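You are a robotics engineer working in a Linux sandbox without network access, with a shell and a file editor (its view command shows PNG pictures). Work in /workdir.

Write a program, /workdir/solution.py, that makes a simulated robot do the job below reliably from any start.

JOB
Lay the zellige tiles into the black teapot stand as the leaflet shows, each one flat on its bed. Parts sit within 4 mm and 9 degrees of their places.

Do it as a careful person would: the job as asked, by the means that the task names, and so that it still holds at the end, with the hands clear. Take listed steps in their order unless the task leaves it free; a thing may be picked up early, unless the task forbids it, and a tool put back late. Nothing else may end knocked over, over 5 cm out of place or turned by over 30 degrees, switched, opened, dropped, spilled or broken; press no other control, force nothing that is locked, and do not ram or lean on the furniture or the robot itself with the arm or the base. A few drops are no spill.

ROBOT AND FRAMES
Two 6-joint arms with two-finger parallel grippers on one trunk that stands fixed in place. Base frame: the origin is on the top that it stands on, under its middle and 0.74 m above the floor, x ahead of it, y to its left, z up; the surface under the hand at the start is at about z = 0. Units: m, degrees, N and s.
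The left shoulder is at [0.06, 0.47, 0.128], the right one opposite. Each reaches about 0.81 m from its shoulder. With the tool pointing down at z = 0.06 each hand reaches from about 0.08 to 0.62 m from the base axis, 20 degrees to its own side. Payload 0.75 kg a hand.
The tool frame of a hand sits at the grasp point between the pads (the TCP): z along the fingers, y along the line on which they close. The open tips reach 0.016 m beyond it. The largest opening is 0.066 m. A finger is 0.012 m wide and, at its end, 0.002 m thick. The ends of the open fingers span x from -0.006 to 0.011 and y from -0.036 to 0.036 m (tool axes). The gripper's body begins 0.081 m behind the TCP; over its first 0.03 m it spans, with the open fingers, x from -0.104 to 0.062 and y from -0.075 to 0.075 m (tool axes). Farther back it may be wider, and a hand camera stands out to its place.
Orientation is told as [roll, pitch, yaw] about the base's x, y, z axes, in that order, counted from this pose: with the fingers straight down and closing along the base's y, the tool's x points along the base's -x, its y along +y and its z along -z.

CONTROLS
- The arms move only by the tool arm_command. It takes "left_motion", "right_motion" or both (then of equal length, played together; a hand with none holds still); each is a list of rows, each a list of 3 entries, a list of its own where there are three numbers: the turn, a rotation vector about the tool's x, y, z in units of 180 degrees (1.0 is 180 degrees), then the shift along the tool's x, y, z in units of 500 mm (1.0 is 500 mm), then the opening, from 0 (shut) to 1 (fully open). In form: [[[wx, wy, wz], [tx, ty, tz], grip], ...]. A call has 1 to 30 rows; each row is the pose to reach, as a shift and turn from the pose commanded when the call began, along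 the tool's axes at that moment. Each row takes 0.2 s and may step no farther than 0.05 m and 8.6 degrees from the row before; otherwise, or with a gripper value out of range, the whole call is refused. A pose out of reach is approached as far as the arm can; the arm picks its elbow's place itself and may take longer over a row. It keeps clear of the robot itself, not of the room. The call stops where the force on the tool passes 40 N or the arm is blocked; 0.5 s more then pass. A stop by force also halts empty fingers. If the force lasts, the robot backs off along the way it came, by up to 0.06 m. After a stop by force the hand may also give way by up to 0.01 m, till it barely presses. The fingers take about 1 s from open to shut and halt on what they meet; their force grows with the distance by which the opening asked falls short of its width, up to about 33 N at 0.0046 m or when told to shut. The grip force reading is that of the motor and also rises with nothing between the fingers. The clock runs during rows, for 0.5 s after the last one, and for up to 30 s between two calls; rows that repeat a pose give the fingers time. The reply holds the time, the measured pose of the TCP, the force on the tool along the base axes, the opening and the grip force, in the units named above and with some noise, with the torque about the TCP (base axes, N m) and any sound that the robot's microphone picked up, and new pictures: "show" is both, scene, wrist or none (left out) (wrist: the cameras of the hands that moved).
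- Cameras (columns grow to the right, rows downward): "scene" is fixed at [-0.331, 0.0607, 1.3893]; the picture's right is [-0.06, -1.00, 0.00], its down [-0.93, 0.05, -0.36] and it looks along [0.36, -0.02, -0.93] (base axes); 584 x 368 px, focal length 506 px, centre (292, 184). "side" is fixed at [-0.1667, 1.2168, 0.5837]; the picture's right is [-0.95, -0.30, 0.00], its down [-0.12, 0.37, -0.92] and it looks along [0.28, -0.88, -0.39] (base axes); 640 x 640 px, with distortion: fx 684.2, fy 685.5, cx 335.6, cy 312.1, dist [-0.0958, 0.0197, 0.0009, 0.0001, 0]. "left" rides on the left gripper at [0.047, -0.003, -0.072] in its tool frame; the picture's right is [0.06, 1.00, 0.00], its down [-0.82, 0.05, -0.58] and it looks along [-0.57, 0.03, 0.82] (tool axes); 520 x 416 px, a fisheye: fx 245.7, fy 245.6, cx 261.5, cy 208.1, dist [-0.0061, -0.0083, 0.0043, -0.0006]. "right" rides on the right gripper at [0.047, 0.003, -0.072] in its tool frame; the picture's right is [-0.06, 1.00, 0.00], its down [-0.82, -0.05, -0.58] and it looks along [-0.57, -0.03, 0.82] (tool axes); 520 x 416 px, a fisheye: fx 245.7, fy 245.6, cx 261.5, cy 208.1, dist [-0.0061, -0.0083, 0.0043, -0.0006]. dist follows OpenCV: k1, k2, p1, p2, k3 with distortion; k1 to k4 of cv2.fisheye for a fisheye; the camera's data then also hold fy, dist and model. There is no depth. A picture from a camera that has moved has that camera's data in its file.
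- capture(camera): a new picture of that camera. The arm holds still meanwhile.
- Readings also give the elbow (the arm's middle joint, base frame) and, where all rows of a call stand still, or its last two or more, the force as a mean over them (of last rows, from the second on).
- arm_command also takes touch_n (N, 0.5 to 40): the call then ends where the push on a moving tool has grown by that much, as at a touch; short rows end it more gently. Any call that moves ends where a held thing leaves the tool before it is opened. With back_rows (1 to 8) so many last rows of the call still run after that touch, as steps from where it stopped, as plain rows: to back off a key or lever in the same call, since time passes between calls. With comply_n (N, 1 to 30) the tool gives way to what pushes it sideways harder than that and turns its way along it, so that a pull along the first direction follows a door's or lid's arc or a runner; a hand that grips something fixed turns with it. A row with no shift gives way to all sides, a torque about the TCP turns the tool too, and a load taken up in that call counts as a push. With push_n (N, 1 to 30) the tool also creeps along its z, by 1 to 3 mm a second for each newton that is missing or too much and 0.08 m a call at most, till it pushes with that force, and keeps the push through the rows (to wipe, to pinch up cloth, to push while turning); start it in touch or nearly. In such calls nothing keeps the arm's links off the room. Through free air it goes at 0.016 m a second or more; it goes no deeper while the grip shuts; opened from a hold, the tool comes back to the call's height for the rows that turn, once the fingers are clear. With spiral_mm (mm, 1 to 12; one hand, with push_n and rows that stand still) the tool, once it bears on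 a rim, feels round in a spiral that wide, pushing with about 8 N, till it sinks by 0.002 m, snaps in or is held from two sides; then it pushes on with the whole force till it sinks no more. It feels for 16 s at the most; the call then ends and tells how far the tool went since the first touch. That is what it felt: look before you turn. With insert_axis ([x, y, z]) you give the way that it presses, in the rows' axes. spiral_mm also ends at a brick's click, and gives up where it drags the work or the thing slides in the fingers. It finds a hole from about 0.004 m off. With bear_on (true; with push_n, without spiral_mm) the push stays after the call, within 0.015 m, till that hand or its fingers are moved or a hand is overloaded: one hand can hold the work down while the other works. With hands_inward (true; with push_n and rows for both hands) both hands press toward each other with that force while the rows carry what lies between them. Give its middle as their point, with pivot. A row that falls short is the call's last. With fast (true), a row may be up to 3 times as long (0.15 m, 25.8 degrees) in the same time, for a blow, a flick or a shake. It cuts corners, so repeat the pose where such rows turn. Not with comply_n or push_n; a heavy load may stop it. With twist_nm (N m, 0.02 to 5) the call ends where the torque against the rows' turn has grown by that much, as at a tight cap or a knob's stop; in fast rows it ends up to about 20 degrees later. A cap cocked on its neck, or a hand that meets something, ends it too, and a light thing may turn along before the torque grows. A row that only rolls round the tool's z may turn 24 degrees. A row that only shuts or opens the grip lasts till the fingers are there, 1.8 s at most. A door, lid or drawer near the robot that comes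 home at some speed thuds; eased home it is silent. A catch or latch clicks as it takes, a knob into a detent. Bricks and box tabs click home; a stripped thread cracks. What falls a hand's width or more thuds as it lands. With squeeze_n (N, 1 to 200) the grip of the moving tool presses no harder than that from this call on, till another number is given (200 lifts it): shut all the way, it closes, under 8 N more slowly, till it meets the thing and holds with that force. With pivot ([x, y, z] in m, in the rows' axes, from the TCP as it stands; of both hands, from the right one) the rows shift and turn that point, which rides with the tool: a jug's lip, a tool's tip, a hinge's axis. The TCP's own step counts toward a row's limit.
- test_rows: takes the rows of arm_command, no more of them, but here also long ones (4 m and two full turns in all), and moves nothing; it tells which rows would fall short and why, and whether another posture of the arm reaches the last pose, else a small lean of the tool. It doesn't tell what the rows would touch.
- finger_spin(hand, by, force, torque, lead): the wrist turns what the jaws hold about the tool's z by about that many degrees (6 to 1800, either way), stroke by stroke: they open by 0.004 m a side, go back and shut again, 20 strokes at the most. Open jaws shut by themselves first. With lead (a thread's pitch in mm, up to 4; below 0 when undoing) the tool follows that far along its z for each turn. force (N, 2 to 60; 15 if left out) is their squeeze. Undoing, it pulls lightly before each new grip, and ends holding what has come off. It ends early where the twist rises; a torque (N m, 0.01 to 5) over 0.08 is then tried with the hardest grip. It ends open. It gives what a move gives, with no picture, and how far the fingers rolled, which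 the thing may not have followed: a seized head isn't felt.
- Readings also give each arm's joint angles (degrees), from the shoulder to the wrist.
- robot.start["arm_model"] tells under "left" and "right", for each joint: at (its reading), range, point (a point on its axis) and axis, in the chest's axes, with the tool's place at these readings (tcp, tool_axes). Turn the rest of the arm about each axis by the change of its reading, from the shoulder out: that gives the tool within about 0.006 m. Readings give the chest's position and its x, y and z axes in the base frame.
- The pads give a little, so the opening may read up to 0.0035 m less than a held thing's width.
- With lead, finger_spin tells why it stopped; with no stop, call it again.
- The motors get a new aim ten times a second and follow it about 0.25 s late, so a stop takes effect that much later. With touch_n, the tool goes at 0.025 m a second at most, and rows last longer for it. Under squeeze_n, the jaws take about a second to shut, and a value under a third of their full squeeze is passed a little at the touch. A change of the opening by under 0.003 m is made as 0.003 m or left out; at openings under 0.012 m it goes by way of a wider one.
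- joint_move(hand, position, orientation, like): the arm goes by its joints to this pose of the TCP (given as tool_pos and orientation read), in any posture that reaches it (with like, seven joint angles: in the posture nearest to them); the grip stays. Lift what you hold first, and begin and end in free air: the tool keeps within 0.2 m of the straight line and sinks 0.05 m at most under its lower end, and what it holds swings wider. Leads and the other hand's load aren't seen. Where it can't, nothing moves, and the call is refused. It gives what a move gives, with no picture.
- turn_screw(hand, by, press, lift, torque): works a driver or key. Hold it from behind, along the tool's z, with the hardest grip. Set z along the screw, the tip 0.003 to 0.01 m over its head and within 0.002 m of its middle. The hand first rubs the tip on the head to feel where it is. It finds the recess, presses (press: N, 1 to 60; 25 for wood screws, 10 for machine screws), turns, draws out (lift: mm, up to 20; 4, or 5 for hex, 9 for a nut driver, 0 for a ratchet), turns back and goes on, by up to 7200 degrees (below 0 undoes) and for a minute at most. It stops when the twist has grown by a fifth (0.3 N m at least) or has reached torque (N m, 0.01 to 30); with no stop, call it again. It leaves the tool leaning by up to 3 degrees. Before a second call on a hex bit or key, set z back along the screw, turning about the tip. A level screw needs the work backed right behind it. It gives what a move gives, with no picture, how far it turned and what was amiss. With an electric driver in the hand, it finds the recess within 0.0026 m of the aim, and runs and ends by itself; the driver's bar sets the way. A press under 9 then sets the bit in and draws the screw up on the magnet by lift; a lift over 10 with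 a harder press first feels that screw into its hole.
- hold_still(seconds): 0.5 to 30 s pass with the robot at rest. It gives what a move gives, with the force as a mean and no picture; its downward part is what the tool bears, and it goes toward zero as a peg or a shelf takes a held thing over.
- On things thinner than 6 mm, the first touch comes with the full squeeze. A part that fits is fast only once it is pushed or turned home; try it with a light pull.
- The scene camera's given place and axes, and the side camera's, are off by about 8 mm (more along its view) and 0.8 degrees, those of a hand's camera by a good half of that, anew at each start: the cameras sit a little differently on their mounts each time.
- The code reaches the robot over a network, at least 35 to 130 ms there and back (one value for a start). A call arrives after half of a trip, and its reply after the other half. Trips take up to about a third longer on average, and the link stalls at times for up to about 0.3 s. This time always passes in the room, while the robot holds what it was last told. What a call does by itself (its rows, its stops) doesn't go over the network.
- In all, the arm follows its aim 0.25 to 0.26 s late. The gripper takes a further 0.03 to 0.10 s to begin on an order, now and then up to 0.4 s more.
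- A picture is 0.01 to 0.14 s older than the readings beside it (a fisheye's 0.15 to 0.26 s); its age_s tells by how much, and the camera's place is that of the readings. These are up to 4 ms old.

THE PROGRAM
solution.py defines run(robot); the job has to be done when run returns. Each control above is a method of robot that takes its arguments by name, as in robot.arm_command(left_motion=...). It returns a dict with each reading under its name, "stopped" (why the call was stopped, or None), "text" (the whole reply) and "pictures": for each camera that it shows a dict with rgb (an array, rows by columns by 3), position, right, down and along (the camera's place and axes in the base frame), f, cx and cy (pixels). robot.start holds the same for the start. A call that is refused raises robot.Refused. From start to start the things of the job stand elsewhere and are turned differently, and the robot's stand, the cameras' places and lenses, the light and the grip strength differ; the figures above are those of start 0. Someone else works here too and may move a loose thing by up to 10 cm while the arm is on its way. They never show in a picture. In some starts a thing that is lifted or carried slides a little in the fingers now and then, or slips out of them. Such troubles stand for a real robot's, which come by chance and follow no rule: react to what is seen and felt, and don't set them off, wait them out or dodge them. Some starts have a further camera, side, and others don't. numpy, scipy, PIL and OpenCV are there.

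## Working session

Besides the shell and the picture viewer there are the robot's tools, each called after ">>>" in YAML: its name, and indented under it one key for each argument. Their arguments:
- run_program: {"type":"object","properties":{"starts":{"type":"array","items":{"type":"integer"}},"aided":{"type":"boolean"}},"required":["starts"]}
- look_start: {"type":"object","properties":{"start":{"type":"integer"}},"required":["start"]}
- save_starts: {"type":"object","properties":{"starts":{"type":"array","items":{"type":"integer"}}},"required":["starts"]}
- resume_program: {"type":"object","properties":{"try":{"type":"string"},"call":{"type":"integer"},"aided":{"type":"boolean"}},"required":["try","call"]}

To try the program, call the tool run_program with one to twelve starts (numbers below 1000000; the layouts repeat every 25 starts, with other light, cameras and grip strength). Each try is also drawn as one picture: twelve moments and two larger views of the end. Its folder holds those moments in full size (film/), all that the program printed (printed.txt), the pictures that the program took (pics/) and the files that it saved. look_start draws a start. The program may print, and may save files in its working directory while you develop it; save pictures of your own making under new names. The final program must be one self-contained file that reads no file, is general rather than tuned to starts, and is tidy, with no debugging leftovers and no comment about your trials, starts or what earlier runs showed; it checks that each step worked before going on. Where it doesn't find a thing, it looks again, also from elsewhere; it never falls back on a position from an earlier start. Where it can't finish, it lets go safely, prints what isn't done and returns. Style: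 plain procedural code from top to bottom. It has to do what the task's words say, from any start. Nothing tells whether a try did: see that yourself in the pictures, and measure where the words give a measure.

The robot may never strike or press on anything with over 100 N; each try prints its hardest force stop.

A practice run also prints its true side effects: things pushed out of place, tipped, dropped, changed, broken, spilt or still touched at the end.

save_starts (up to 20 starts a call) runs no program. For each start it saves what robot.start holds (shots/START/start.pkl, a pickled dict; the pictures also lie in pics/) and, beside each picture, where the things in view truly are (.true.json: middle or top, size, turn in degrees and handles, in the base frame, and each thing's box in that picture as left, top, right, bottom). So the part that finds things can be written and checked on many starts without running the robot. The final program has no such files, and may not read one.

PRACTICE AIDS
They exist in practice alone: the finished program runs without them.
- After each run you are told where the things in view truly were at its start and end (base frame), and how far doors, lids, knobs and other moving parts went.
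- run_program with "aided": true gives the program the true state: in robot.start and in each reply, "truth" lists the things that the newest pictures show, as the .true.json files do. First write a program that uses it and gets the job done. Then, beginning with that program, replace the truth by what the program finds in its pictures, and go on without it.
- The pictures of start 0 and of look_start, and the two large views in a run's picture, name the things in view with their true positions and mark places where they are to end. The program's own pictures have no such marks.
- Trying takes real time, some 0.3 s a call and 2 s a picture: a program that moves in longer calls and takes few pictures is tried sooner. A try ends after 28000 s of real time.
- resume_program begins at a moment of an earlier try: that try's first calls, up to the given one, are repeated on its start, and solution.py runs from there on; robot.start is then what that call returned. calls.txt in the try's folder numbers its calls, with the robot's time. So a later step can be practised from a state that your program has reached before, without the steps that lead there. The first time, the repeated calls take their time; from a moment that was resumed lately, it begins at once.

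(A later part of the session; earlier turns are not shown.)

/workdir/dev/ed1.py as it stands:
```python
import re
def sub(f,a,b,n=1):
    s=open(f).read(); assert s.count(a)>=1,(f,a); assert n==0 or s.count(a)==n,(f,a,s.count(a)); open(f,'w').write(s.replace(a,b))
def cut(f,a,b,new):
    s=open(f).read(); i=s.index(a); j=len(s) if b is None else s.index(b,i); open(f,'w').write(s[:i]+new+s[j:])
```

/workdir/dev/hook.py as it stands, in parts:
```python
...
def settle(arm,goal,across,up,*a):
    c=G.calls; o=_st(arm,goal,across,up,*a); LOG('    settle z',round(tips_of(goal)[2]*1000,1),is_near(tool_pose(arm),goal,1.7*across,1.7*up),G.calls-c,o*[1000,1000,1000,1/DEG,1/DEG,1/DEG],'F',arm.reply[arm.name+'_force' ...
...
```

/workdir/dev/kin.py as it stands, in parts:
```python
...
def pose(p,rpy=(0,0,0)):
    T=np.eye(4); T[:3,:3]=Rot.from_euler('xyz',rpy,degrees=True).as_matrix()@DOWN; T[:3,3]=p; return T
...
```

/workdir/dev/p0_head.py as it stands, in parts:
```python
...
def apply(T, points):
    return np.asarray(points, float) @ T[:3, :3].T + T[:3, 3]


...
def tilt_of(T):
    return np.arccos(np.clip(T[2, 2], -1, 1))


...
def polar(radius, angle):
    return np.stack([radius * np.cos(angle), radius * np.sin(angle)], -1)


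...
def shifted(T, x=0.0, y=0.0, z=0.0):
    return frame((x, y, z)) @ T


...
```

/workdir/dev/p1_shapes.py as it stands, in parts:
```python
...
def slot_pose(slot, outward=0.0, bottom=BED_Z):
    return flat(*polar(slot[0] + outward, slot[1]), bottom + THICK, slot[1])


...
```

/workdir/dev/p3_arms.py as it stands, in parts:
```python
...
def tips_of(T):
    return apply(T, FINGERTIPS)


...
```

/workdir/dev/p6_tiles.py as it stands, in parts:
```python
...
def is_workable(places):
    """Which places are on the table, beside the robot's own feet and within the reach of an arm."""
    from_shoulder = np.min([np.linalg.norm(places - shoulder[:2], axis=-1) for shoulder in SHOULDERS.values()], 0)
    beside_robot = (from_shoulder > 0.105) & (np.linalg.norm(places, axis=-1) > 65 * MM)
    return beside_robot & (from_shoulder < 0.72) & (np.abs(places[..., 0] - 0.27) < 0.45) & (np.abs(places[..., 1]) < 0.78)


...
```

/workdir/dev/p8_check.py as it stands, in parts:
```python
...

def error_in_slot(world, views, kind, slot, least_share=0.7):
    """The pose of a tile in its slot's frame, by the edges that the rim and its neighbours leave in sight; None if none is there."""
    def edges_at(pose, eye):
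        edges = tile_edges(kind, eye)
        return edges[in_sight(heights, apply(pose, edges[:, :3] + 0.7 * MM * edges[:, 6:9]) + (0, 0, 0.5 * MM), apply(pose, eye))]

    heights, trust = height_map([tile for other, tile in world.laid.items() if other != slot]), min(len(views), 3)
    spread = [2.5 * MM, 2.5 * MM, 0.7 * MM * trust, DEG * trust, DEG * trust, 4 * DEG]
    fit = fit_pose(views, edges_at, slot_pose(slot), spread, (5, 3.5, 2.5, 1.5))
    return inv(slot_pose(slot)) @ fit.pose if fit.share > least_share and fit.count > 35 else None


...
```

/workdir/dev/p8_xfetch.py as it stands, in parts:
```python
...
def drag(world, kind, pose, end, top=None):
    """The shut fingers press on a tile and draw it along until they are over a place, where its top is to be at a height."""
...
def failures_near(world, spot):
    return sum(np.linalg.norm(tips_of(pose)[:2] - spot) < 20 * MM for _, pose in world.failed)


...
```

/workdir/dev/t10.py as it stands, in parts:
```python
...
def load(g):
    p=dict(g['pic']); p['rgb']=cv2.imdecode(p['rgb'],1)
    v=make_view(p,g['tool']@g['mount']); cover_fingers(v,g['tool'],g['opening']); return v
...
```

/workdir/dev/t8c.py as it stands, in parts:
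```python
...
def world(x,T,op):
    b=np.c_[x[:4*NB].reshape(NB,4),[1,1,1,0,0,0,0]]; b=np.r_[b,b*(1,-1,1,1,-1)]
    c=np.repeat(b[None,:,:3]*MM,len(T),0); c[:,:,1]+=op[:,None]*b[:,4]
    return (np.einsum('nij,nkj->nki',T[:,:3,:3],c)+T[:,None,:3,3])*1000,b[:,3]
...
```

```bash
cd /workdir/dev; cat p8_stray.py p8_work.py
```

```text
# ---------------------------------------------------------------- finding a tile that has fallen

# How much greener, paler and brighter than the wood each material looks from above, and by how much these vary (as logarithms).
LOOKS = {"wood": (0, 0, 0, 0.025, 0.09, 0.3), "rim": (-0.04, 0.55, -0.4, 0.025, 0.1, 0.3), "bed": (-0.02, 0.48, -0.2, 0.03, 0.1, 0.3),
         "clay": (-0.03, -0.05, 0.1, 0.03, 0.12, 0.25), "star": (0.33, -0.67, 0.27, 0.1, 0.22, 0.25),
         "blue": (-0.13, 1.28, -0.28, 0.045, 0.27, 0.25), "green": (0.41, 0.86, 0.05, 0.11, 0.18, 0.27),
         "white": (-0.01, 0.5, 0.6, 0.025, 0.09, 0.2)}
MATERIALS = list(LOOKS)
PIVOT = np.array([0, 0, -GLAZE / 2])


def surface(kind, step):
    """Points all over a tile, with their normals times the area that each stands for."""
    points, normals = along_outline(OUTLINE[kind], step, step / 2)
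    side = cv2.arcLength(np.float32(OUTLINE[kind]), True) / len(points)
    grid = np.array(list(itertools.product(np.arange(-10, 11) * step, np.arange(-9.5, 10) * step)))
    face = grid[[cv2.pointPolygonTest(np.float32(OUTLINE[kind]), tuple(point), False) > 0 for point in grid]]
    parts = [(at_height(points, -depth * MM), normals * side * height * MM) for depth, height in ((1.5, 3), (4.5, 3), (8.5, 5), (13.5, 5))]
    parts += [(at_height(face, z), at_height(0 * face, up * step ** 2)) for z, up in ((0, 1), (-THICK, -1))]
    return [np.concatenate(part) for part in zip(*parts)]


def draw_known(world, eye, places):
    """The height and the material of the stand and the known tiles, as the eye sees them against a map of the table."""
    disc, recess = (apply(world.stand, at_height(outline, 0))[:, :2] for outline in (polar(STAND_RADIUS, np.arange(60) * 6 * DEG), RECESS))
    solids = [([disc, recess], 0, RIM_Z, "rim"), ([recess], BED_Z, BED_Z, "bed")]
    for kind, pose in [(kind, world.stand @ pose) for kind, pose in world.laid.values()] + [(tile.kind, tile.pose) for tile in world.loose]:
        outline, top = outline_at(kind, pose), pose[2, 3]
        solids += [([outline], top - THICK, top - GLAZE, "clay"), ([outline], top - GLAZE, top, kind)]
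    layers = [(z, outlines, material) for outlines, low, high, material in solids for z in np.linspace(low, high, 1 + round((high - low) / MM))]
    canvas, cell = np.zeros(places.shape, np.float32), places[0, 1, 0] - places[0, 0, 0]
    for z, outlines, material in sorted(layers, key=lambda layer: layer[0]):
        cells = [(on_table(eye, at_height(outline, z)) - places[0, 0]) / cell for outline in outlines]
        cv2.fillPoly(canvas, [np.round(8 * corners).astype(np.int32) for corners in cells], (z, MATERIALS.index(material)), shift=3)
    return canvas[..., 0], canvas[..., 1]


def relief(world, centre):
    """The height of the stand and the known tiles round a place, at 1 mm a cell."""
    across = np.arange(-90, 91) * MM
    eye, places = np.r_[centre[:2], 1000], np.stack(np.meshgrid(across, across), -1) + centre[:2]
    return SimpleNamespace(eye=eye, corner=places[0, 0], cell=MM, heights=draw_known(world, eye, places)[0])


def on_table(eye, points):
    return eye[:2] + (points[..., :2] - eye[:2]) * eye[2] / (eye[2] - points[..., 2:])


def weigh(world, view, kind, centre, half, cell):
    """Maps of how much better than the known things a tile explains a picture: by its glaze or its clay, lit or in the shade."""
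    def likeness(material, shade):
        mean = np.multiply(LOOKS[material][:3], (1 - 0.28 * shade, 1 - 0.28 * shade, 1)) - (0, 0, 0.68 * shade)
        spread = np.multiply(LOOKS[material][3:], (1, 1 + 0.4 * shade, 1 + 0.3 * shade))
        return -3.5 * np.log1p(np.sum(((colour - mean) / spread) ** 2, -1) / 4) - np.log(spread.prod())

    eye = view.pose[:3, 3]
    rgb, seen, places = top_view(view, centre, (half, half), cell, 0)
    heights, materials = draw_known(world, eye, places)
    colour = np.log((rgb + 8) / (np.median(rgb[seen & (materials == 0)], 0) + 8)) @ np.array([(-0.5, -1, 0), (1, 0, 1), (-0.5, 1, 0)])
    nearby = np.ones((2 * round(2.5 * MM / cell) + 1,) * 2)
    known = np.max([np.where(cv2.dilate(np.uint8(materials == i), nearby), likeness(material, shade), -np.inf)
                    for i, material in enumerate(MATERIALS) for shade in (0, 1)], 0)
    maps = np.array([np.clip((likeness(material, shade) - known) / 3, -1, 1) * seen for material in (kind, "clay") for shade in (0, 1)], np.float32)
    return SimpleNamespace(eye=eye, corner=places[0, 0], cell=cell, maps=maps, heights=heights, seen=seen)


def map_cells(evidence, points):
    cells = np.clip((on_table(evidence.eye, points) - evidence.corner) / evidence.cell + 0.5, 0, len(evidence.heights) - 1).astype(int)
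    return cells[..., 1], cells[..., 0]


def support(evidences, ground, model, turns, places):
    """For poses of a tile: the area of the pictures that speaks for each, and which share of its glaze they show."""
    points, areas = (np.einsum("nij,pj->npi", turns.as_matrix(), part) for part in (model[0] - PIVOT, model[1]))
    points += places[:, None]
    is_glaze = model[0][:, 2] > -GLAZE
    layer = np.where(is_glaze, 0, 2) + (areas[..., 2] < 0.5 * np.linalg.norm(model[1], axis=1))
    gains, in_view = 0, 0
    for evidence in evidences:
        cells, way = map_cells(evidence, points), evidence.eye - places
        shown = np.maximum(np.einsum("npi,ni->np", areas, way / np.linalg.norm(way, axis=1, keepdims=True)), 0)
        shown *= (points[..., 2] > evidence.heights[cells] - 1.5 * MM) * evidence.seen[cells]
        gains, in_view = gains + shown * evidence.maps[(layer, *cells)], in_view + shown
    buried = (points[..., 2] < ground.heights[map_cells(ground, points)] - 2.5 * MM) @ np.linalg.norm(model[1], axis=1)
    off_a_face = np.abs(wrap(np.arccos(np.clip(turns.as_matrix()[:, 2, 2], -1, 1)), np.pi / 2))
    return gains.sum(1) * (1 - 0.25 * np.minimum(off_a_face, 20 * DEG)) - 3 * buried, gains @ is_glaze / (in_view @ is_glaze + 1e-4)


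def suspects(evidences, centre, half):
    """Places at which the pictures agree on glaze that no known tile accounts for, the likeliest first."""
    across = np.arange(-half, half, 3 * MM)
    places = np.stack(np.meshgrid(across + centre[0], across + centre[1], np.arange(3, 52, 4) * MM), -1)
    votes = sum(cv2.GaussianBlur(np.maximum(evidence.maps[:2].max(0), 0), (0, 0), 3 * MM / evidence.cell)[map_cells(evidence, places)] ** 0.5
                for evidence in evidences) * is_workable(places[..., :2])
    while True:
        place = places[np.unravel_index(np.argmax(votes), votes.shape)]
        votes[np.linalg.norm(places[..., :2] - place[:2], axis=-1) < 30 * MM] = 0
        yield place


def fit_stray(world, evidences, kind, place):
    """Seeks a tile's pose near a place, however it may lie, by random trials that narrow down."""
    random, model, ground = np.random.default_rng(0), surface(kind, 4 * MM), relief(world, place)
    ground.heights = cv2.erode(ground.heights, np.ones((5, 5)))
    turns = Rotation.concatenate([Rotation.random(1500, random), Rotation.from_rotvec(random.uniform(0, (0, 0, 2 * np.pi), (300, 3)))])
    places = place + random.normal(0, 4 * MM, (len(turns), 3))
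    flips = Rotation.from_rotvec(np.pi * np.eye(20, 3))
    scores, shares = support(evidences, ground, model, turns, places)
    leaders = np.argsort(-scores)
    for size, kept in zip(np.geomspace(1, 0.1, 24), np.geomspace(40, 3, 24).astype(int)):
        brood = 600 // kept
        parents, varied = np.repeat(leaders[:kept], brood), np.arange(kept * brood) % brood > 0
        steps = random.normal(0, size, (len(parents), 6)) * (random.random((len(parents), 6)) < 0.6) * varied[:, None]
        flip = flips[np.where(varied, random.integers(0, len(flips), len(parents)), -1)]
        turns, places = turns[parents] * flip * Rotation.from_rotvec(15 * DEG * steps[:, :3]), places[parents] + 3.5 * MM * steps[:, 3:]
        scores, shares = support(evidences, ground, model, turns, places)
        leaders = np.arange(kept) * brood + scores.reshape(kept, brood).argmax(1)
        leaders = leaders[np.argsort(-scores[leaders])]
    best = leaders[0]
    return SimpleNamespace(kind=kind, pose=frame(places[best], turns[best].as_rotvec()) @ frame(-PIVOT), score=scores[best], share=shares[best])

# ---------------------------------------------------------------- taking and laying a tile

def is_holding(arm, width):
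    return -4 * MM < arm.opening - width < 3.5 * MM


def close_on(world, job, goal):
    """Lowers the open fingers round the tile, shuts them and lifts it."""
    arm = job.arm
    settle(arm, shifted(goal, z=job.depth + 4 * MM), 2.5 * MM, 4.5 * MM)
    settle(arm, goal, 1.8 * MM, 0.7 * MM, 8)
    set_opening(arm, 0)
    if not is_holding(arm, job.width):
        raise Setback(f"the fingers did not close on the {job.tile.kind} tile")
    # The pads centre and square the tile, but leave the errors along them.
    error = twist_of(frame(-FINGERTIPS) @ inv(tool_pose(arm)) @ goal @ frame(FINGERTIPS)) * (1, 0, 1, 0, 1, 0)
    held = frame(FINGERTIPS) @ frame(error[:3], error[3:]) @ frame(-FINGERTIPS) @ inv(job.upright)
    arm.load = SimpleNamespace(kind=job.tile.kind, width=job.width, gripped=held, pose=held)
    rise(arm, max(CRUISE_Z, tips_of(goal)[2] + 25 * MM))


def take(world, job):
    """Takes a tile from the table; tells whether it lay as expected."""
    arm, kind = job.arm, job.tile.kind
    call_up(world, arm)
    goal = job.tile.pose @ job.in_tile
    world.task, world.handled_at[kind] = (arm, goal), job.tile.pose[:2, 3]
    arm.grip = min((job.width + 2 * FINGER_ROOM) / FULL_OPENING, 1)
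    travel(world, arm, shifted(goal, z=HOVER))
    forget(world, job.tile)
    found = note_tiles(world, look(arm))
    tile = next((tile for tile in found if tile.kind == kind and gap(tile.pose, job.tile.pose) < 15 * MM), None)
    if tile is None:
        raise Setback(f"the {kind} tile is not where it was")
    turn = wrap(yaw_of(tile.pose) - yaw_of(job.tile.pose), SYMMETRY[kind])
    if abs(turn) > 12 * DEG:
        return False
    pose = flat(*tile.pose[:3, 3], yaw_of(job.tile.pose) + turn)
    goal = pose @ job.in_tile
    if not can_reach(arm, [shifted(goal, z=20 * MM), goal] + [shifted(goal, *polar(2.5 * MM, k * np.pi / 2), -4 * MM) for k in range(4)]):
        world.failed.append(world.task)
        return False
    forget(world, tile)
    settle(arm, shifted(goal, z=job.depth + 8 * MM), 2.5 * MM, 3 * MM)
    fit = fit_lying(look(arm), kind, pose, 2.5 * MM, 0.7 * MM)
    if fit.share < 0.45:
        raise Setback(f"the {kind} tile could not be made out")
    close_on(world, job, level(fit.pose, fit.pose[2, 3]) @ job.in_tile)
    return True


def see_held(view, arm):
    """Brings the tile's pose in the hand up to date, for it may have slid down."""
    load, tool = arm.load, tool_pose(arm)
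    if not is_holding(arm, load.width):
        raise Setback(f"the {load.kind} tile left the fingers")
    options = []
    for sink in np.arange(-1, 5) * 1.5 * MM:
        start = shifted(tool @ load.gripped, z=-sink)
        fit = fit_tile(view, load.kind, start, [2 * MM, 2 * MM, 0.1 * MM, 0.7 * DEG, 0.7 * DEG, 2 * DEG], (5, 3.5, 2.5, 1.5))
        along = (fit.pose[:3, 3] - start[:3, 3]) @ tool[:3, 0]
        options.append((fit.count * np.exp(-(along / (3 * MM)) ** 2) * (0.78 if sink else 1), fit))
    fit = max(options, key=lambda option: option[0])[1]
    if fit.share < 0.4:
        raise Setback(f"the {load.kind} tile sits badly in the fingers")
    load.pose = inv(tool) @ fit.pose


def let_go(arm, margin):
    """Opens the fingers and draws them back; a slanted hand far enough to be out from under the tile before it rises."""
    set_opening(arm, arm.load.width + 2 * margin)
    arm.load = None
    nudge(arm, tool_pose(arm) @ frame((0, 0, -12 * MM - 30 * MM * np.sin(slant_of(tool_pose(arm))))))
    rise(arm)


def put_down(world, arm):
    """Sets the held tile down on a free part of the table, as near to flat as the hand can."""
    load = arm.load
    steepest = np.clip(slant_of(inv(load.pose)) - 15 * DEG, 38 * DEG, 50 * DEG)
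    for limit in np.repeat(np.arange(steepest, 0, -5 * DEG), 2):
        goal = best_stopover(world, arm, release_pose(load, limit))
        if goal is not None:
            world.task = (arm, goal)
            travel(world, arm, shifted(goal, z=HOVER + 6 * MM))
            if can_reach(arm, [shifted(goal, z=20 * MM), shifted(goal, z=-3 * MM)]):
                break
            world.failed.append(world.task)
    else:
        raise Setback(f"there is no room to put the {load.kind} tile down")
    settle(arm, shifted(goal, z=10 * MM), 6 * MM, 3 * MM, 4)
    settle(arm, shifted(goal, z=0.5 * MM), 6 * MM, 1.2 * MM, 4)
    world.handled_at[load.kind] = tips_of(goal)[:2]
    if tilt_of(goal @ load.pose) < 5 * DEG:
        world.loose.append(SimpleNamespace(kind=load.kind, pose=level(tool_pose(arm) @ load.pose, THICK), seen_from=1))
    let_go(arm, RELEASE_ROOM)


def lay(world, arm):
    """Lowers the held tile over the rim, slides it in between its neighbours, and lets it down on the bed."""
    def goal(bottom, outward=0.0, aside=0.0):
        return stand @ slot_pose(slot, outward, bottom) @ flat(0, aside, 0, turn) @ inv(load.pose)

    def look_again(slack):
        view = look(arm)
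        see_held(view, arm)
        return see_stand(world, covered_by_tile(view, load.kind, tool_pose(arm) @ load.pose), stand, slack)

    load, stand = arm.load, world.stand
    cost, slot, turn = best_slot(world, arm, load.kind, inv(load.pose), load.width)
    if cost == np.inf:
        return put_down(world, arm)
    entry = {"star": 0, "white": 8 * MM}.get(load.kind, 5 * MM)
    world.task = (arm, goal(BED_Z))
    travel(world, arm, goal(48 * MM, entry))
    stand = look_again(6 * MM)
    settle(arm, goal(39 * MM, entry), 2 * MM, 2.5 * MM)
    settle(arm, goal(29.7 * MM, entry), 2 * MM, 1.5 * MM, 8)
    stand = look_again(2.5 * MM)
    settle(arm, goal(29.3 * MM), 1.2 * MM, 1.5 * MM, 6)
    for outward, aside in np.array([(0, 0), (-1.2, 0), (-0.6, 1.2), (-0.6, -1.2), (1.2, 0)]) * MM:
        stand = look_again(2 * MM)
        settle(arm, goal(28.7 * MM, outward, aside), 0.7 * MM, 1.5 * MM, 8)
        if load.kind == "white":
            # The diamond falls the last bit, since the inner finger has to stay above the petals.
            lowest_tip = min(apply(inv(stand) @ goal(0), [TIP_FRONT, TIP_REAR])[:, 2])
            stops = [(max(TOP_Z + 1.2 * MM - lowest_tip, BED_Z + 0.7 * MM), 0.9 * MM)]
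        else:
            stops = [(22.5 * MM, 2 * MM), (BED_Z + 0.7 * MM, 0.9 * MM)]
        if all(settle(arm, goal(bottom, outward, aside), 1.5 * MM, up, 3)[2] > -2.7 * MM for bottom, up in stops):
            break
        settle(arm, goal(29.3 * MM), 2 * MM, 1.5 * MM, 4)
    else:
        raise Setback(f"the {load.kind} tile does not go down into its slot")
    world.handled_at[load.kind] = (stand @ slot_pose(slot))[:2, 3]
    let_go(arm, 6 * MM if load.kind == "star" else 3 * MM)
    arm.grip = 1.0
    view = look(arm)
    stand = see_stand(world, covered_by_tile(view, load.kind, stand @ slot_pose(slot)), stand, 3 * MM)
    if not is_seated(load.kind, error_in_slot(world, [from_stand(view, stand)], load.kind, slot)):
        raise Setback(f"the {load.kind} tile does not seem to be seated")
    world.laid[slot] = (load.kind, slot_pose(slot))
    world.doubtful = not any(free_slots(world, kind) for kind in SLOTS)
```

```bash
cd /workdir/dev; cat p8_xfetch.py p9_run.py hook.py
```

```text
# ---------------------------------------------------------------- setting a fallen tile right

SEARCH_Z = 0.09


def stray_grips(kind):
    """Each way to pinch a tile: the point between the pads and the line on which they close, in its frame, and the width.

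    With each go its cost, and how far the pads may be askew to the faces that they take.
    """
    grips = []
    for grip, depth in itertools.product(GRIPS[kind] + END_GRIPS[kind], np.linspace(3, 13, 5) * MM):
        yaw, width, along, _ = grip
        terms = (3, 0) if grip in END_GRIPS[kind] else (0, 15 * DEG)
        for shift in (-6 * MM, 0, 7 * MM) if grip in PETAL_GRIPS else (0,):
            grips.append(((along + shift, 0, -depth), (-np.sin(yaw), np.cos(yaw), 0), width, *terms))
    for x, y, side in itertools.product(np.arange(-3, 4) * 6 * MM, np.arange(-3, 4) * 5 * MM, (1, -1)):
        if cv2.pointPolygonTest(np.float32(OUTLINE[kind]), (x, y), True) > 3 * MM:
            grips.append(((x, y, -THICK / 2), (0, 0, side), THICK, 3 * (abs(x) > 12 * MM) + 12 * (kind != "star"), 15 * DEG))
    return grips


def room_map(world, centre):
    """Tells how far points near a centre are from the table, the stand and the known tiles."""
    ground = relief(world, centre)
    rooms = distance_transform_edt(np.arange(60) * MM > ground.heights.T[..., None] + 0.5 * MM, MM)
    return lambda points: map_coordinates(rooms, (points - (*ground.corner, 0)).T / MM, order=1, mode="nearest")


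def righting_cost(kind, in_tile):
    """How much work is left once a tile that is held like this has been set down."""
    cost = np.interp(slant_of(in_tile) / DEG, (20, 55, 90, 110, 145, 170), (0, 4, 16, 28, 28, 50))
    if slant_of(in_tile) > 95 * DEG and kind != "star":
        # It will be set on edge, where it only stands if it is on a long side.
        cost += 20 * abs(in_tile[0, 2]) / np.hypot(*in_tile[:2, 2] + 1e-9)
    return cost


def plan_fetch(world, stray):
    """The grip that keeps the fingers clear of all else and lets the hand set the tile down most nearly flat."""
    room_at, options = room_map(world, stray.pose[:3, 3]), []
    for point, line, width, grip_cost, most_skew in stray_grips(stray.kind):
        line, off_centre = stray.pose[:3, :3] @ line, np.linalg.norm(np.add(point, (0, 0, THICK / 2)))
        yaw, lean = np.arctan2(-line[0], line[1]), np.arcsin(np.clip(line[2], -1, 1))
        for pitch, skew in itertools.product(np.arange(-42, 37, 6) * DEG, {0, np.clip(lean, -most_skew, most_skew)}):
            if abs(lean - skew) > 50 * DEG:
                continue
            goal, square = (pointing_down(*apply(stray.pose, point), yaw, pitch, angle) @ frame((0, 0, 2 * MM))
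                            for angle in (lean - skew, lean))
            in_tile = inv(stray.pose) @ square
            cost = grip_cost + righting_cost(stray.kind, in_tile) + 2 * abs(pitch) + 4 * abs(lean) + 6 * abs(skew) + 250 * off_centre
            for margin, extra in ((FINGER_ROOM, 0), (4.5 * MM, 2.5)):
                opening = min(width + 2 * margin, FULL_OPENING)
                room = room_at(apply(goal, np.concatenate([finger_points(w) for w in np.linspace(width, opening, 3)]))).min()
                if room > 1.5 * MM:
                    options.append(SimpleNamespace(cost=cost + extra + 16 * max(0, 1 - room / (5 * MM)), goal=goal, in_tile=in_tile,
                                                   width=width, opening=opening))
    best = None
    for option, arm in itertools.product(sorted(options, key=lambda option: option.cost), world.arms):
        if best is None or option.cost < best.cost:
            cost = option.cost + strain(world, arm, option.goal, option.width)
            if cost < (best.cost if best else np.inf):
                best = SimpleNamespace(**{**vars(option), "cost": cost, "arm": arm})
    return best


def fetch(world, kind, job):
    """Takes a fallen tile, however it lies, and sets it down in the open."""
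    arm, goal = job.arm, job.goal
    call_up(world, arm, SEARCH_Z)
    world.task, arm.grip = (arm, goal), job.opening / FULL_OPENING
    before = goal @ frame((0, 0, -22 * MM))
    travel(world, arm, shifted(before, z=max(CRUISE_Z - tips_of(before)[2], 18 * MM)))
    if not can_reach(arm, [before, goal]):
        raise Setback(f"the {arm.name} hand cannot get at the {kind} tile")
    settle(arm, before, 2.5 * MM, 2.5 * MM)
    settle(arm, goal @ frame((0, 0, -9 * MM)), 1.8 * MM, 2 * MM, 6)
    settle(arm, goal, 1.5 * MM, 1 * MM, 6)
    set_opening(arm, 0)
    if abs(arm.opening - job.width) > 7 * MM:
        raise Setback(f"the fingers did not close on the {kind} tile")
    arm.load = SimpleNamespace(kind=kind, width=arm.opening + 1.5 * MM, pose=inv(job.in_tile))
    rise(arm, max(CRUISE_Z, tips_of(goal)[2] + 30 * MM))
    put_down(world, arm)


def drag(world, kind, pose, end, top=None):
    """The shut fingers press on a tile and draw it along until they are over a place, where its top is to be at a height."""
    start = apply(pose, (0, 0, 0 if tilt_of(pose) < 65 * DEG else -THICK / 2))[:2]
    points = apply(pose, surface(kind, 2 * MM)[0])
    height = points[np.linalg.norm(points[:, :2] - start, axis=1) < 4 * MM, 2].max()
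    options = [(arm, pointing_down(*start, height, yaw_of(pose) + k * np.pi / 2)) for arm in world.arms for k in range(4)]
    arm, touch = min(options, key=lambda option: strain(world, *option, 0))
    if strain(world, arm, touch, 0) == np.inf:
        raise Setback(f"the {kind} tile lies where no hand can get at it")
    world.failed.append((arm, touch))
    call_up(world, arm, SEARCH_Z)
    travel(world, arm, shifted(touch, z=HOVER))
    set_opening(arm, 0)
    settle(arm, shifted(touch, z=points[:, 2].max() - height + 3 * MM), 1.2 * MM, 2 * MM)
    for share in (0, 0, 0.5, 1, 1):
        nudge(arm, shifted(touch, *share * (end - start), share * ((top or height) - height) - 2.5 * MM))
    rise(arm)


def way_out(world, spot):
    """The direction away from the nearest of the things on the table."""
    things = [(world.stand[:2, 3], STAND_RADIUS)] + [(tile.pose[:2, 3], 20 * MM) for tile in world.loose]
    middle, _ = min(things, key=lambda thing: np.linalg.norm(spot - thing[0]) - thing[1])
    return (spot - middle) / np.linalg.norm(spot - middle)


def failures_near(world, spot):
    return sum(np.linalg.norm(tips_of(pose)[:2] - spot) < 20 * MM for _, pose in world.failed)


def look_round(world, kind, spot):
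    """Pictures of a place from above and from four sides, or fewer if the missing tile turns up flat on the table."""
    arm, views = nearest_arm(world, spot), []
    call_up(world, arm, SEARCH_Z)
    arm.grip = 1.0
    goals = [safely(world, arm, pointing_down(*spot, 0.16, bearing_of(arm, spot) + turn * DEG)) for turn in (0, -100)]
    for goal in goals + [facing(world, arm, spot, SEARCH_Z, turn * DEG) for turn in (-135, -45, 45, 135)]:
        travel(world, arm, goal)
        view = look(arm)
        for tile in note_tiles(world, view):
            # A tile that the fingers keep missing only seems to lie flat.
            if tile.kind == kind and failures_near(world, tile.pose[:2, 3]) >= 2:
                forget(world, tile)
        if unaccounted(world, kind) <= 0:
            break
        fit = fit_stand(view, list(world.laid.values()), world.stand, [3 * MM] * 3 + [0.7 * DEG] * 3, (6, 4, 2.5, 1.5))
        if fit.share > 0.45 and fit.count > 150:
            view.pose = world.stand @ inv(fit.pose) @ view.pose
        views.append(view)
    return views


def set_right(world, views, stray):
    """Counts a tile as laid, presses it home, fetches it or drags it out of a tight spot, according to how it lies."""
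    kind, pose, spot = stray.kind, stray.pose, stray.pose[:2, 3]
    slot = min(free_slots(world, kind), key=lambda slot: gap(world.stand @ slot_pose(slot), pose))
    place = world.stand @ slot_pose(slot)
    error = inv(place) @ pose
    off = np.linalg.norm(apply(error, (0, 0, -THICK / 2)) + (0, 0, THICK / 2))
    in_slot = off < 12 * MM and tilt_of(error) < 65 * DEG and abs(wrap(yaw_of(error), SYMMETRY[kind])) < 20 * DEG
    by_edges = error_in_slot(world, views, kind, slot, 0.5) if in_slot and tilt_of(error) < 15 * DEG else None
    pose = pose if by_edges is None else place @ by_edges
    if is_seated(kind, inv(place) @ pose):
        world.laid[slot] = (kind, slot_pose(slot))
        return
    world.handled_at[kind] = spot
    world.doubtful = world.doubtful or gap(pose, world.stand) < STAND_RADIUS + 40 * MM
    job = plan_fetch(world, stray)
    worth_pressing = (kind == "white" or tilt_of(pose) < 8 * DEG) and failures_near(world, spot) < 2
    if in_slot and (worth_pressing or job is None):
        uphill = -pose[:2, 2] / max(np.hypot(*pose[:2, 2]), 0.3)
        drag(world, kind, pose, place[:2, 3] + 3 * MM * uphill, TOP_Z)
    elif job:
        fetch(world, kind, job)
    else:
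        drag(world, kind, pose, spot + 25 * MM * way_out(world, spot))


def rescue(world, kind, spot, follow=True):
    """Looks for a missing tile round a place and deals with it; tells whether it was found."""
    views = look_round(world, kind, spot)
    if unaccounted(world, kind) <= 0:
        return True
    on_stand = [from_stand(view, world.stand) for view in views]
    seated = [slot for slot in free_slots(world, kind) if is_seated(kind, error_in_slot(world, on_stand, kind, slot))]
    if seated:
        world.laid.update({slot: (kind, slot_pose(slot)) for slot in seated})
        world.handled_at[kind] = spot
        return True
    evidences = [weigh(world, view, kind, spot, 0.22, MM) for view in views]
    strays = [fit_stray(world, evidences, kind, place) for place in itertools.islice(suspects(evidences, spot, 0.12), 3)]
    stray = max(strays, key=lambda stray: max(stray.score, 0) * stray.share * is_workable(stray.pose[:2, 3]))
    if stray.score < 3e-4 or stray.share < (0.05 if stray.score > 6e-4 else 0.3) or not is_workable(stray.pose[:2, 3]):
        return False
    if follow and np.linalg.norm(stray.pose[:2, 3] - spot) > 45 * MM:
        return rescue(world, kind, stray.pose[:2, 3], False)
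    set_right(world, on_stand, stray)
    return True


def search(world, kind):
    """Looks for a missing tile round the place where it was last handled, then all over the table."""
    if kind in world.handled_at and rescue(world, kind, world.handled_at.pop(kind)):
        return
    views = survey(world)
    if unaccounted(world, kind) > 0:
        places = suspects([weigh(world, view, kind, (0.25, 0), 0.8, 2 * MM) for view in views], (0.25, 0), 0.7)
        if not any(rescue(world, kind, place[:2]) for place in itertools.islice(places, 3)):
            print(f"A {kind} tile cannot be found for now.")
            world.elusive.add(kind)


# ---------------------------------------------------------------- the job

# How long the robot goes on trying without laying a further tile, in seconds, and how many steps it takes at most.
PATIENCE, MOST_STEPS = 1000, 400


def recover(world, arm):
    """After a setback: lifts the hand, finds the stand anew if the hand was near it, and sets down what it holds."""
    spot = tips_of(tool_pose(arm))[:2]
    play(arm, [arm.aim] * 2)
    if arm.load and arm.opening < 5 * MM:
        world.handled_at[arm.load.kind], arm.load = spot, None
    if not arm.load:
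        set_opening(arm, max(arm.opening + 8 * MM, 20 * MM))
    with contextlib.suppress(Setback):
        rise(arm, 0.08)
    jump(arm, joints_for(arm, safely(world, arm, pointing_down(*spot, 0.1, yaw_of(tool_pose(arm) @ DOWN)))))
    if np.linalg.norm(spot - world.stand[:2, 3]) < STAND_RADIUS + 40 * MM:
        world.doubtful = True
        look_at_stand(world, arm, 0)
    if arm.load:
        put_down(world, arm)


def advance(world, kind):
    """Brings one tile of the kind to its slot or nearer to it."""
    job = plan(world, kind)
    if job is None:
        world.loose = [tile for tile in world.loose if tile.kind != kind]
        world.elusive.discard(kind)
    elif take(world, job):
        (lay if job.direct else put_down)(world, job.arm)


def next_step(world):
    """Accounts for every tile first, then checks the mosaic if it is in doubt, and only then lays on."""
    missing = [kind for kind in SLOTS if unaccounted(world, kind) > 0 and kind not in world.elusive]
    if not world.ready:
        set_up(world)
    elif world.troubled:
        for arm in world.arms:
            if arm.load or gap(tool_pose(arm), resting_pose(arm)) > 30 * MM:
                recover(world, arm)
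        world.troubled = False
    elif missing:
        search(world, missing[-1])
    elif world.doubtful:
        inspect(world)
    else:
        advance(world, next(kind for kind in SLOTS if free_slots(world, kind)))


def leave(world, arm):
    """Lowers a tile that the hand still holds on to whatever lies below, lets go, and takes the hand away."""
    if arm.load:
        corners, ground = apply(tool_pose(arm) @ arm.load.pose, corners_of(arm.load.kind)), relief(world, tips_of(tool_pose(arm)))
        with contextlib.suppress(Setback):
            nudge(arm, shifted(tool_pose(arm), z=np.max(ground.heights[map_cells(ground, corners)]) - corners[:, 2].min()))
        let_go(arm, RELEASE_ROOM)
    if world.ready:
        send_to_rest(world, arm)


def run(robot):
    # laid: kind and pose by slot; loose: the tiles known to lie flat on the table; task: the arm at work and the pose that it
    # is after; failed: the tasks that went wrong; handled_at: where each kind was last handled; elusive: kinds sought in vain.
    world = SimpleNamespace(robot=robot, arms=[make_arm(robot, name) for name in SHOULDERS], laid={}, loose=[], task=None, failed=[],
                            handled_at={}, elusive=set(), ready=False, troubled=False, doubtful=False)
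    record, deadline = 0, PATIENCE
    for _ in range(MOST_STEPS):
        world.task = None
        try:
            next_step(world)
        except (Setback, robot.Refused) as setback:
            print(f"Setback: {setback}.")
            world.troubled = True
            if world.task:
                world.failed.append(world.task)
        left = {kind: len(free_slots(world, kind)) for kind in SLOTS if free_slots(world, kind)}
        time = max(arm.reply["time"] for arm in world.arms)
        if len(world.laid) > record:
            record, deadline = len(world.laid), time + PATIENCE
        if time > deadline or not (left or world.doubtful):
            break
    for arm in world.arms:
        with contextlib.suppress(Setback, robot.Refused):
            leave(world, arm)
    if left:
        print("Not done; tiles that are not laid:", ", ".join(f"{count} {kind}" for kind, count in left.items()))
    else:
        print("All tiles are laid, but the last check did not succeed." if world.doubtful else "All tiles are laid and seated.")

# ======== dev hooks
import pickle,time,traceback,io,builtins
np.set_printoptions(precision=1,suppress=True,linewidth=200)
G=SimpleNamespace(log=[],pics=[],world=None,n=0,calls=0,truth=None,sb=[])
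def LOG(*a): G.log.append(' '.join(str(x) for x in a))
def print(*a): LOG('PRINT call',G.calls,*a); G.sb.append(' '.join(map(str,a)))
def tw(T): return twist_of(T)*[1000,1000,1000,1/DEG,1/DEG,1/DEG]
def _wrap(name,post=None,pre=None):
    f=globals()[name]
    def g(*a,**k):
        if pre: pre(*a,**k)
        o=f(*a,**k)
        if post: post(o,*a,**k)
        return o
    globals()[name]=g
def _look(v,arm):
    p=dict(arm.reply['pictures'][arm.name]); p['rgb']=cv2.imencode('.png',np.asarray(p['rgb'],np.uint8))[1]
    w=G.world; v.idx=len(G.pics); v.pose0=v.pose; G.truth=arm.reply.get('truth')
    G.pics.append(dict(pic=p,tool=tool_pose(arm),mount=arm.mount,opening=arm.opening,arm=arm.name,truth=arm.reply.get('truth'),time=arm.reply['time'],fits=[],call=G.calls,
        laid=dict(w.laid) if w else {},stand=w.stand if w else None,leaflet=w.leaflet if w else None,load=(arm.load.kind,arm.load.pose) if arm.load else None))
    LOG(f'  pic {v.idx} call {G.calls} t={arm.reply["time"]:.0f} {arm.name} tips',tips_of(tool_pose(arm))*1000,'open',round(arm.opening*1000,1))
_wrap('look',_look)
class Spy:
    def __init__(s,r): s.r=r; s.start=r.start; s.Refused=r.Refused
    def __getattr__(s,n):
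        def f(**k):
            o=getattr(s.r,n)(**k); G.calls+=1
            if o.get('stopped'): LOG('  STOP call',G.calls,o['stopped'],'|',{k:v for k,v in o.items() if 'tool_pos' in k or 'grip_w' in k})
            for key,v in o.items():
                if any(x in key for x in ('sound','heard','microphone','short','reach')) and (n!='test_rows' or 'short' in key): LOG('  NOTE call',G.calls,key,str(v)[:140])
            return o
        return f
_wrap('fit_offsets',lambda o,w,s:LOG('   offsets miss',np.array(o)) if len(s)>9 else None)
def _su(o,w): G.world=w; LOG('setup',[a.offsets/DEG for a in w.arms],tw(w.stand),tw(w.leaflet))
_wrap('set_up',_su)
_fp=fit_pose
def fit_pose(views,edges_at,pose,*a,**k):
    o=_fp(views,edges_at,pose,*a,**k); G.last=o
    for view in views:
        if G.world is not None and hasattr(view,'idx'):
            e=moved_edges(view.pose0@inv(view.pose)@o.pose,edges_at(o.pose,apply(inv(o.pose),view.pose[:3,3])))[:,:3].astype(np.float32)
            F=G.pics[view.idx]['fits']; F.append(((o.pose,o.share,o.count),e))
    return o
_wrap('survey',lambda o,w,*a:LOG('survey',{k:sum(t.kind==k for t in w.loose) for k in OUTLINE}))
_wrap('plan',lambda j,w,k:LOG('PLAN',k,None if j is None else f'{j.arm.name} cost {j.cost:.1f} {j.tile.pose[:3,3]*1000} yaw {yaw_of(j.tile.pose)/DEG:.0f} w {j.width*1000:.0f} pitch {180-tilt_of(j.upright)/DEG:.0f} lean {np.linalg.norm(turn_of(inv(j.upright)@j.in_tile))/DEG:.0f} direct {j.direct} room {room_from_robot(j.tile.pose@j.in_tile,min(j.width+.015,.066))*1000:.0f}'))
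_wrap('take',lambda o,w,j:LOG(' take',o,tw(j.arm.load.pose@j.upright) if o else '',round(j.arm.opening*1000,1)))
def _h0(v,arm): G.h=arm.load.pose
def _h1(o,v,arm):
    f=[x for x in G.pics[v.idx]['fits'] if np.allclose(x[0][0],tool_pose(arm)@arm.load.pose)][0]; n=len(G.pics[v.idx]['fits']); G.pics[v.idx]['fits']=[f]
    LOG('   held d',tw(frame(-FINGERTIPS)@arm.load.pose@inv(G.h)@frame(FINGERTIPS)),f'{f[0][1]:.2f} n{n}','tile',(tool_pose(arm)@arm.load.pose)[:3,3]*1000)
_wrap('see_held',_h1,_h0)
_wrap('see_stand',lambda o,w,v,e,s:LOG('   stand d',tw(inv(e)@o),round(G.last.share,2),round(G.last.count)))
_wrap('look_at_stand',lambda o,w,*a:LOG('   look_at_stand',tw(w.stand),round(G.last.share,2),round(G.last.count)))
_wrap('best_stopover',lambda o,*a:LOG(' stopover',None if o is None else (tips_of(o)*1000,round(slant_of(o)/DEG),round(tilt_of(o@a[1].load.pose)/DEG))))
_wrap('recover',None,lambda w,a:LOG('RECOVER',a.name,'opening',a.opening))
_wrap('drag',None,lambda w,k,p,e,t=None:LOG('PRESS','home' if t else 'out',(e-p[:2,3])*1000))
_wrap('inspect',lambda o,w:LOG('INSPECTED',len(w.laid),truth_errors(G.truth) if G.truth else ''))
_st=settle
def settle(arm,goal,across,up,*a):
    c=G.calls; o=_st(arm,goal,across,up,*a); LOG('    settle z',round(tips_of(goal)[2]*1000,1),is_near(tool_pose(arm),goal,1.7*across,1.7*up),G.calls-c,o*[1000,1000,1000,1/DEG,1/DEG,1/DEG],'F',arm.reply[arm.name+'_force']); return o
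def truth_errors(tr,only=None):
    st=[t for t in tr if 'stand' in t['name']]
    if not st: return
    S=flat(*st[0]['centre'][:2],0,yaw_of(G.world.stand)+wrap(st[0]['yaw']*DEG-yaw_of(G.world.stand),EIGHTH)); out=[]
    for t in tr:
        if 'tile' not in t['name']: continue
        P=inv(S)@flat(*t['centre'],t['yaw']*DEG)
        if np.hypot(*P[:2,3])>0.12: continue
        k={'star':'star','peta':'blue','diam':'white'}[t['name'][:4]]
        sl=min(SLOTS[k]+(SLOTS['green'] if k=='blue' else []),key=lambda s:gap(slot_pose(s),P)); E=inv(slot_pose(sl))@P
        if only is None or only==sl: out.append(f"{t['name'][0]}({E[0,3]*1000:.1f},{E[1,3]*1000:.1f},{wrap(yaw_of(E),SYMMETRY[k])/DEG:.0f}d,z{t['centre'][2]*1000:.0f},t{t['tilt']})")
    return ' '.join(out)
_wrap('error_in_slot',lambda o,w,vs,kind,slot,*a:LOG(' SEATED',len(vs),is_seated(kind,o),kind,round(slot[1]/DEG),tw(inv(slot_pose(slot))@G.last.pose),f'{G.last.share:.2f} {G.last.count:.0f}',truth_errors(G.truth,slot) if G.truth else ''))
_wrap('search',None,lambda w,k:LOG('SEARCH',k,w.handled_at.get(k)))
_wrap('rescue',lambda o,*a:LOG(' rescue ->',o),lambda w,k,s,*a:LOG(' rescue',k,np.array(s)*1000))
def near_truth(c):
    T=[t for g in G.pics[-6:] for t in (g['truth'] or []) if 'tile' in t['name']]
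    if not T: return ''
    st=[t for g in G.pics[-6:] for t in g['truth'] if 'stand' in t['name']]
    off=np.r_[np.array(st[-1]['centre'][:2])-G.world.stand[:2,3],0] if st else 0
    t=min(T[::-1],key=lambda t:np.linalg.norm(t['centre']-off-c)); return f"truth {t['name'][:4]} err {(c+off-t['centre'])*1000} tilt {t['tilt']}"
def _fs(o,w,ev,kind,place):
    c=apply(o.pose,(0,0,-THICK/2)); LOG('   stray',kind,c*1000,f'r {gap(frame(c),G.world.stand)*1000:.0f} tilt {tilt_of(o.pose)/DEG:.0f} score {o.score*1e6:.0f} share {o.share:.2f}',near_truth(c) if o.share>.3 else '')
    w=G.world; G.pics[-1].setdefault('strays',[]).append(dict(kind=kind,pose=o.pose,share=o.share,n=len(ev),place=place,loose=[(t.kind,t.pose) for t in w.loose]))
_wrap('fit_stray',_fs)
_wrap('plan_fetch',lambda j,w,s:(LOG('FETCH',None if j is None else f'{j.arm.name} cost {j.cost:.1f} w {j.width*1000:.0f} open {j.opening*1000:.0f} tool {slant_of(j.goal)/DEG:.0f} slant {slant_of(j.in_tile)/DEG:.0f} at {tips_of(j.in_tile)*1000}'),G.pics[-1].update(fetch=(s.kind,s.pose))))
_wrap('put_down',None,lambda w,a:LOG(' put_down opening',round(a.opening*1000,1)))
_pl=play
def play(arm,aims,**k):
    try: return _pl(arm,aims,**k)
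    except Setback: LOG('  PLAYFAIL q-aim',(arm.q-aims[-1])/DEG,'q',arm.q/DEG,len(aims),arm.reply['text'][:100].replace('\n',' ')); raise
_run=run
def run(robot):
    t0=time.process_time()
    try: _run(Spy(robot))
    except BaseException: LOG(traceback.format_exc()); builtins.print(traceback.format_exc()[-400:])
    finally:
        open('log.txt','w').write('\n'.join(G.log)+'\n'); pickle.dump(G.pics,open('pics.pkl','wb'))
        builtins.print('laid',len(G.world.laid) if G.world else None,'cpu',round(time.process_time()-t0),'setbacks',len(G.sb))
```

```bash
cd /workdir/dev; rm -rf /tmp/dev_bak4; mkdir /tmp/dev_bak4; cp p[0-9]_*.py hook.py /tmp/dev_bak4/; cat > e.py <<'EOF'
from ed1 import *
sub('p8_work.py','''    settle(arm, shifted(goal, z=10 * MM), 6 * MM, 3 * MM, 4)
    settle(arm, shifted(goal, z=0.5 * MM), 6 * MM, 1.2 * MM, 4)
    world.handled_at[load.kind] = tips_of(goal)[:2]
    if tilt_of(goal @ load.pose) < 5 * DEG:
''','''    # A tile that has to tip over by itself is let go only once it surely touches the table.
    tilt = tilt_of(goal @ load.pose)
    settle(arm, shifted(goal, z=10 * MM), 6 * MM, 3 * MM, 4)
    settle(arm, shifted(goal, z=-5 * MM if tilt > 20 * DEG else 0.5 * MM), 6 * MM, 1.2 * MM, 4)
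    world.handled_at[load.kind] = tips_of(goal)[:2]
    if tilt < 5 * DEG:
''')
sub('p8_check.py','def error_in_slot(world, views, kind, slot, least_share=0.7):','def error_in_slot(world, views, kind, slot, lenient=False):')
sub('p8_check.py','''    return inv(slot_pose(slot)) @ fit.pose if fit.share > least_share and fit.count > 35 else None
''','''    # A diamond that has rolled over in its slot still shows many of the right edges.
    least_share = 0.5 if lenient else 0.7 if kind == "white" else 0.55
    return inv(slot_pose(slot)) @ fit.pose if fit.share > least_share and fit.count > 35 else None
''')
sub('p8_xfetch.py','error_in_slot(world, views, kind, slot, 0.5)','error_in_slot(world, views, kind, slot, lenient=True)')
sub('p8_stray.py','''def suspects(evidences, centre, half):''','''def may_lie_at(world, places):
    """Which places a fallen tile is worth seeking at: the workable ones, and not under the leaflet, whose paper looks like glaze."""
    x, y = np.moveaxis(apply(inv(world.leaflet), places)[..., :2], -1, 0)
    return is_workable(places[..., :2]) & ((x < -20 * MM) | (np.abs(y) > LEAFLET_WIDTH / 2 + 30 * MM))


def suspects(world, evidences, centre, half):''')
sub('p8_stray.py','for evidence in evidences) * is_workable(places[..., :2])','for evidence in evidences) * may_lie_at(world, places)')
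sub('p8_xfetch.py','suspects(evidences, spot, 0.12)','suspects(world, evidences, spot, 0.12)')
sub('p8_xfetch.py','places = suspects([weigh','places = suspects(world, [weigh')
sub('p8_xfetch.py','''stray.share * is_workable(stray.pose[:2, 3]))''','''stray.share * may_lie_at(world, stray.pose[:3, 3]))''')
sub('p8_xfetch.py','''or not is_workable(stray.pose[:2, 3]):''','''or not may_lie_at(world, stray.pose[:3, 3]):''')
sub('p8_xfetch.py','''    worth_pressing = (kind == "white" or tilt_of(pose) < 8 * DEG) and failures_near(world, spot) < 2
    if in_slot and (worth_pressing or job is None):
        uphill = -pose[:2, 2] / max(np.hypot(*pose[:2, 2]), 0.3)
        drag(world, kind, pose, place[:2, 3] + 3 * MM * uphill, TOP_Z)
''','''    failures = failures_near(world, spot)
    if in_slot and (job is None or kind == "white" and failures < 2):
        uphill = -pose[:2, 2] / max(np.hypot(*pose[:2, 2]), 0.3)
        drag(world, kind, pose, place[:2, 3] + 4 * MM * uphill + polar(min(failures, 3) * MM, 2.4 * failures), TOP_Z)
''')
EOF
python e.py; sh mk.sh hook.py; python -c "import ast;ast.parse(open('../solution.py').read())"
```

```text
(no output)
```

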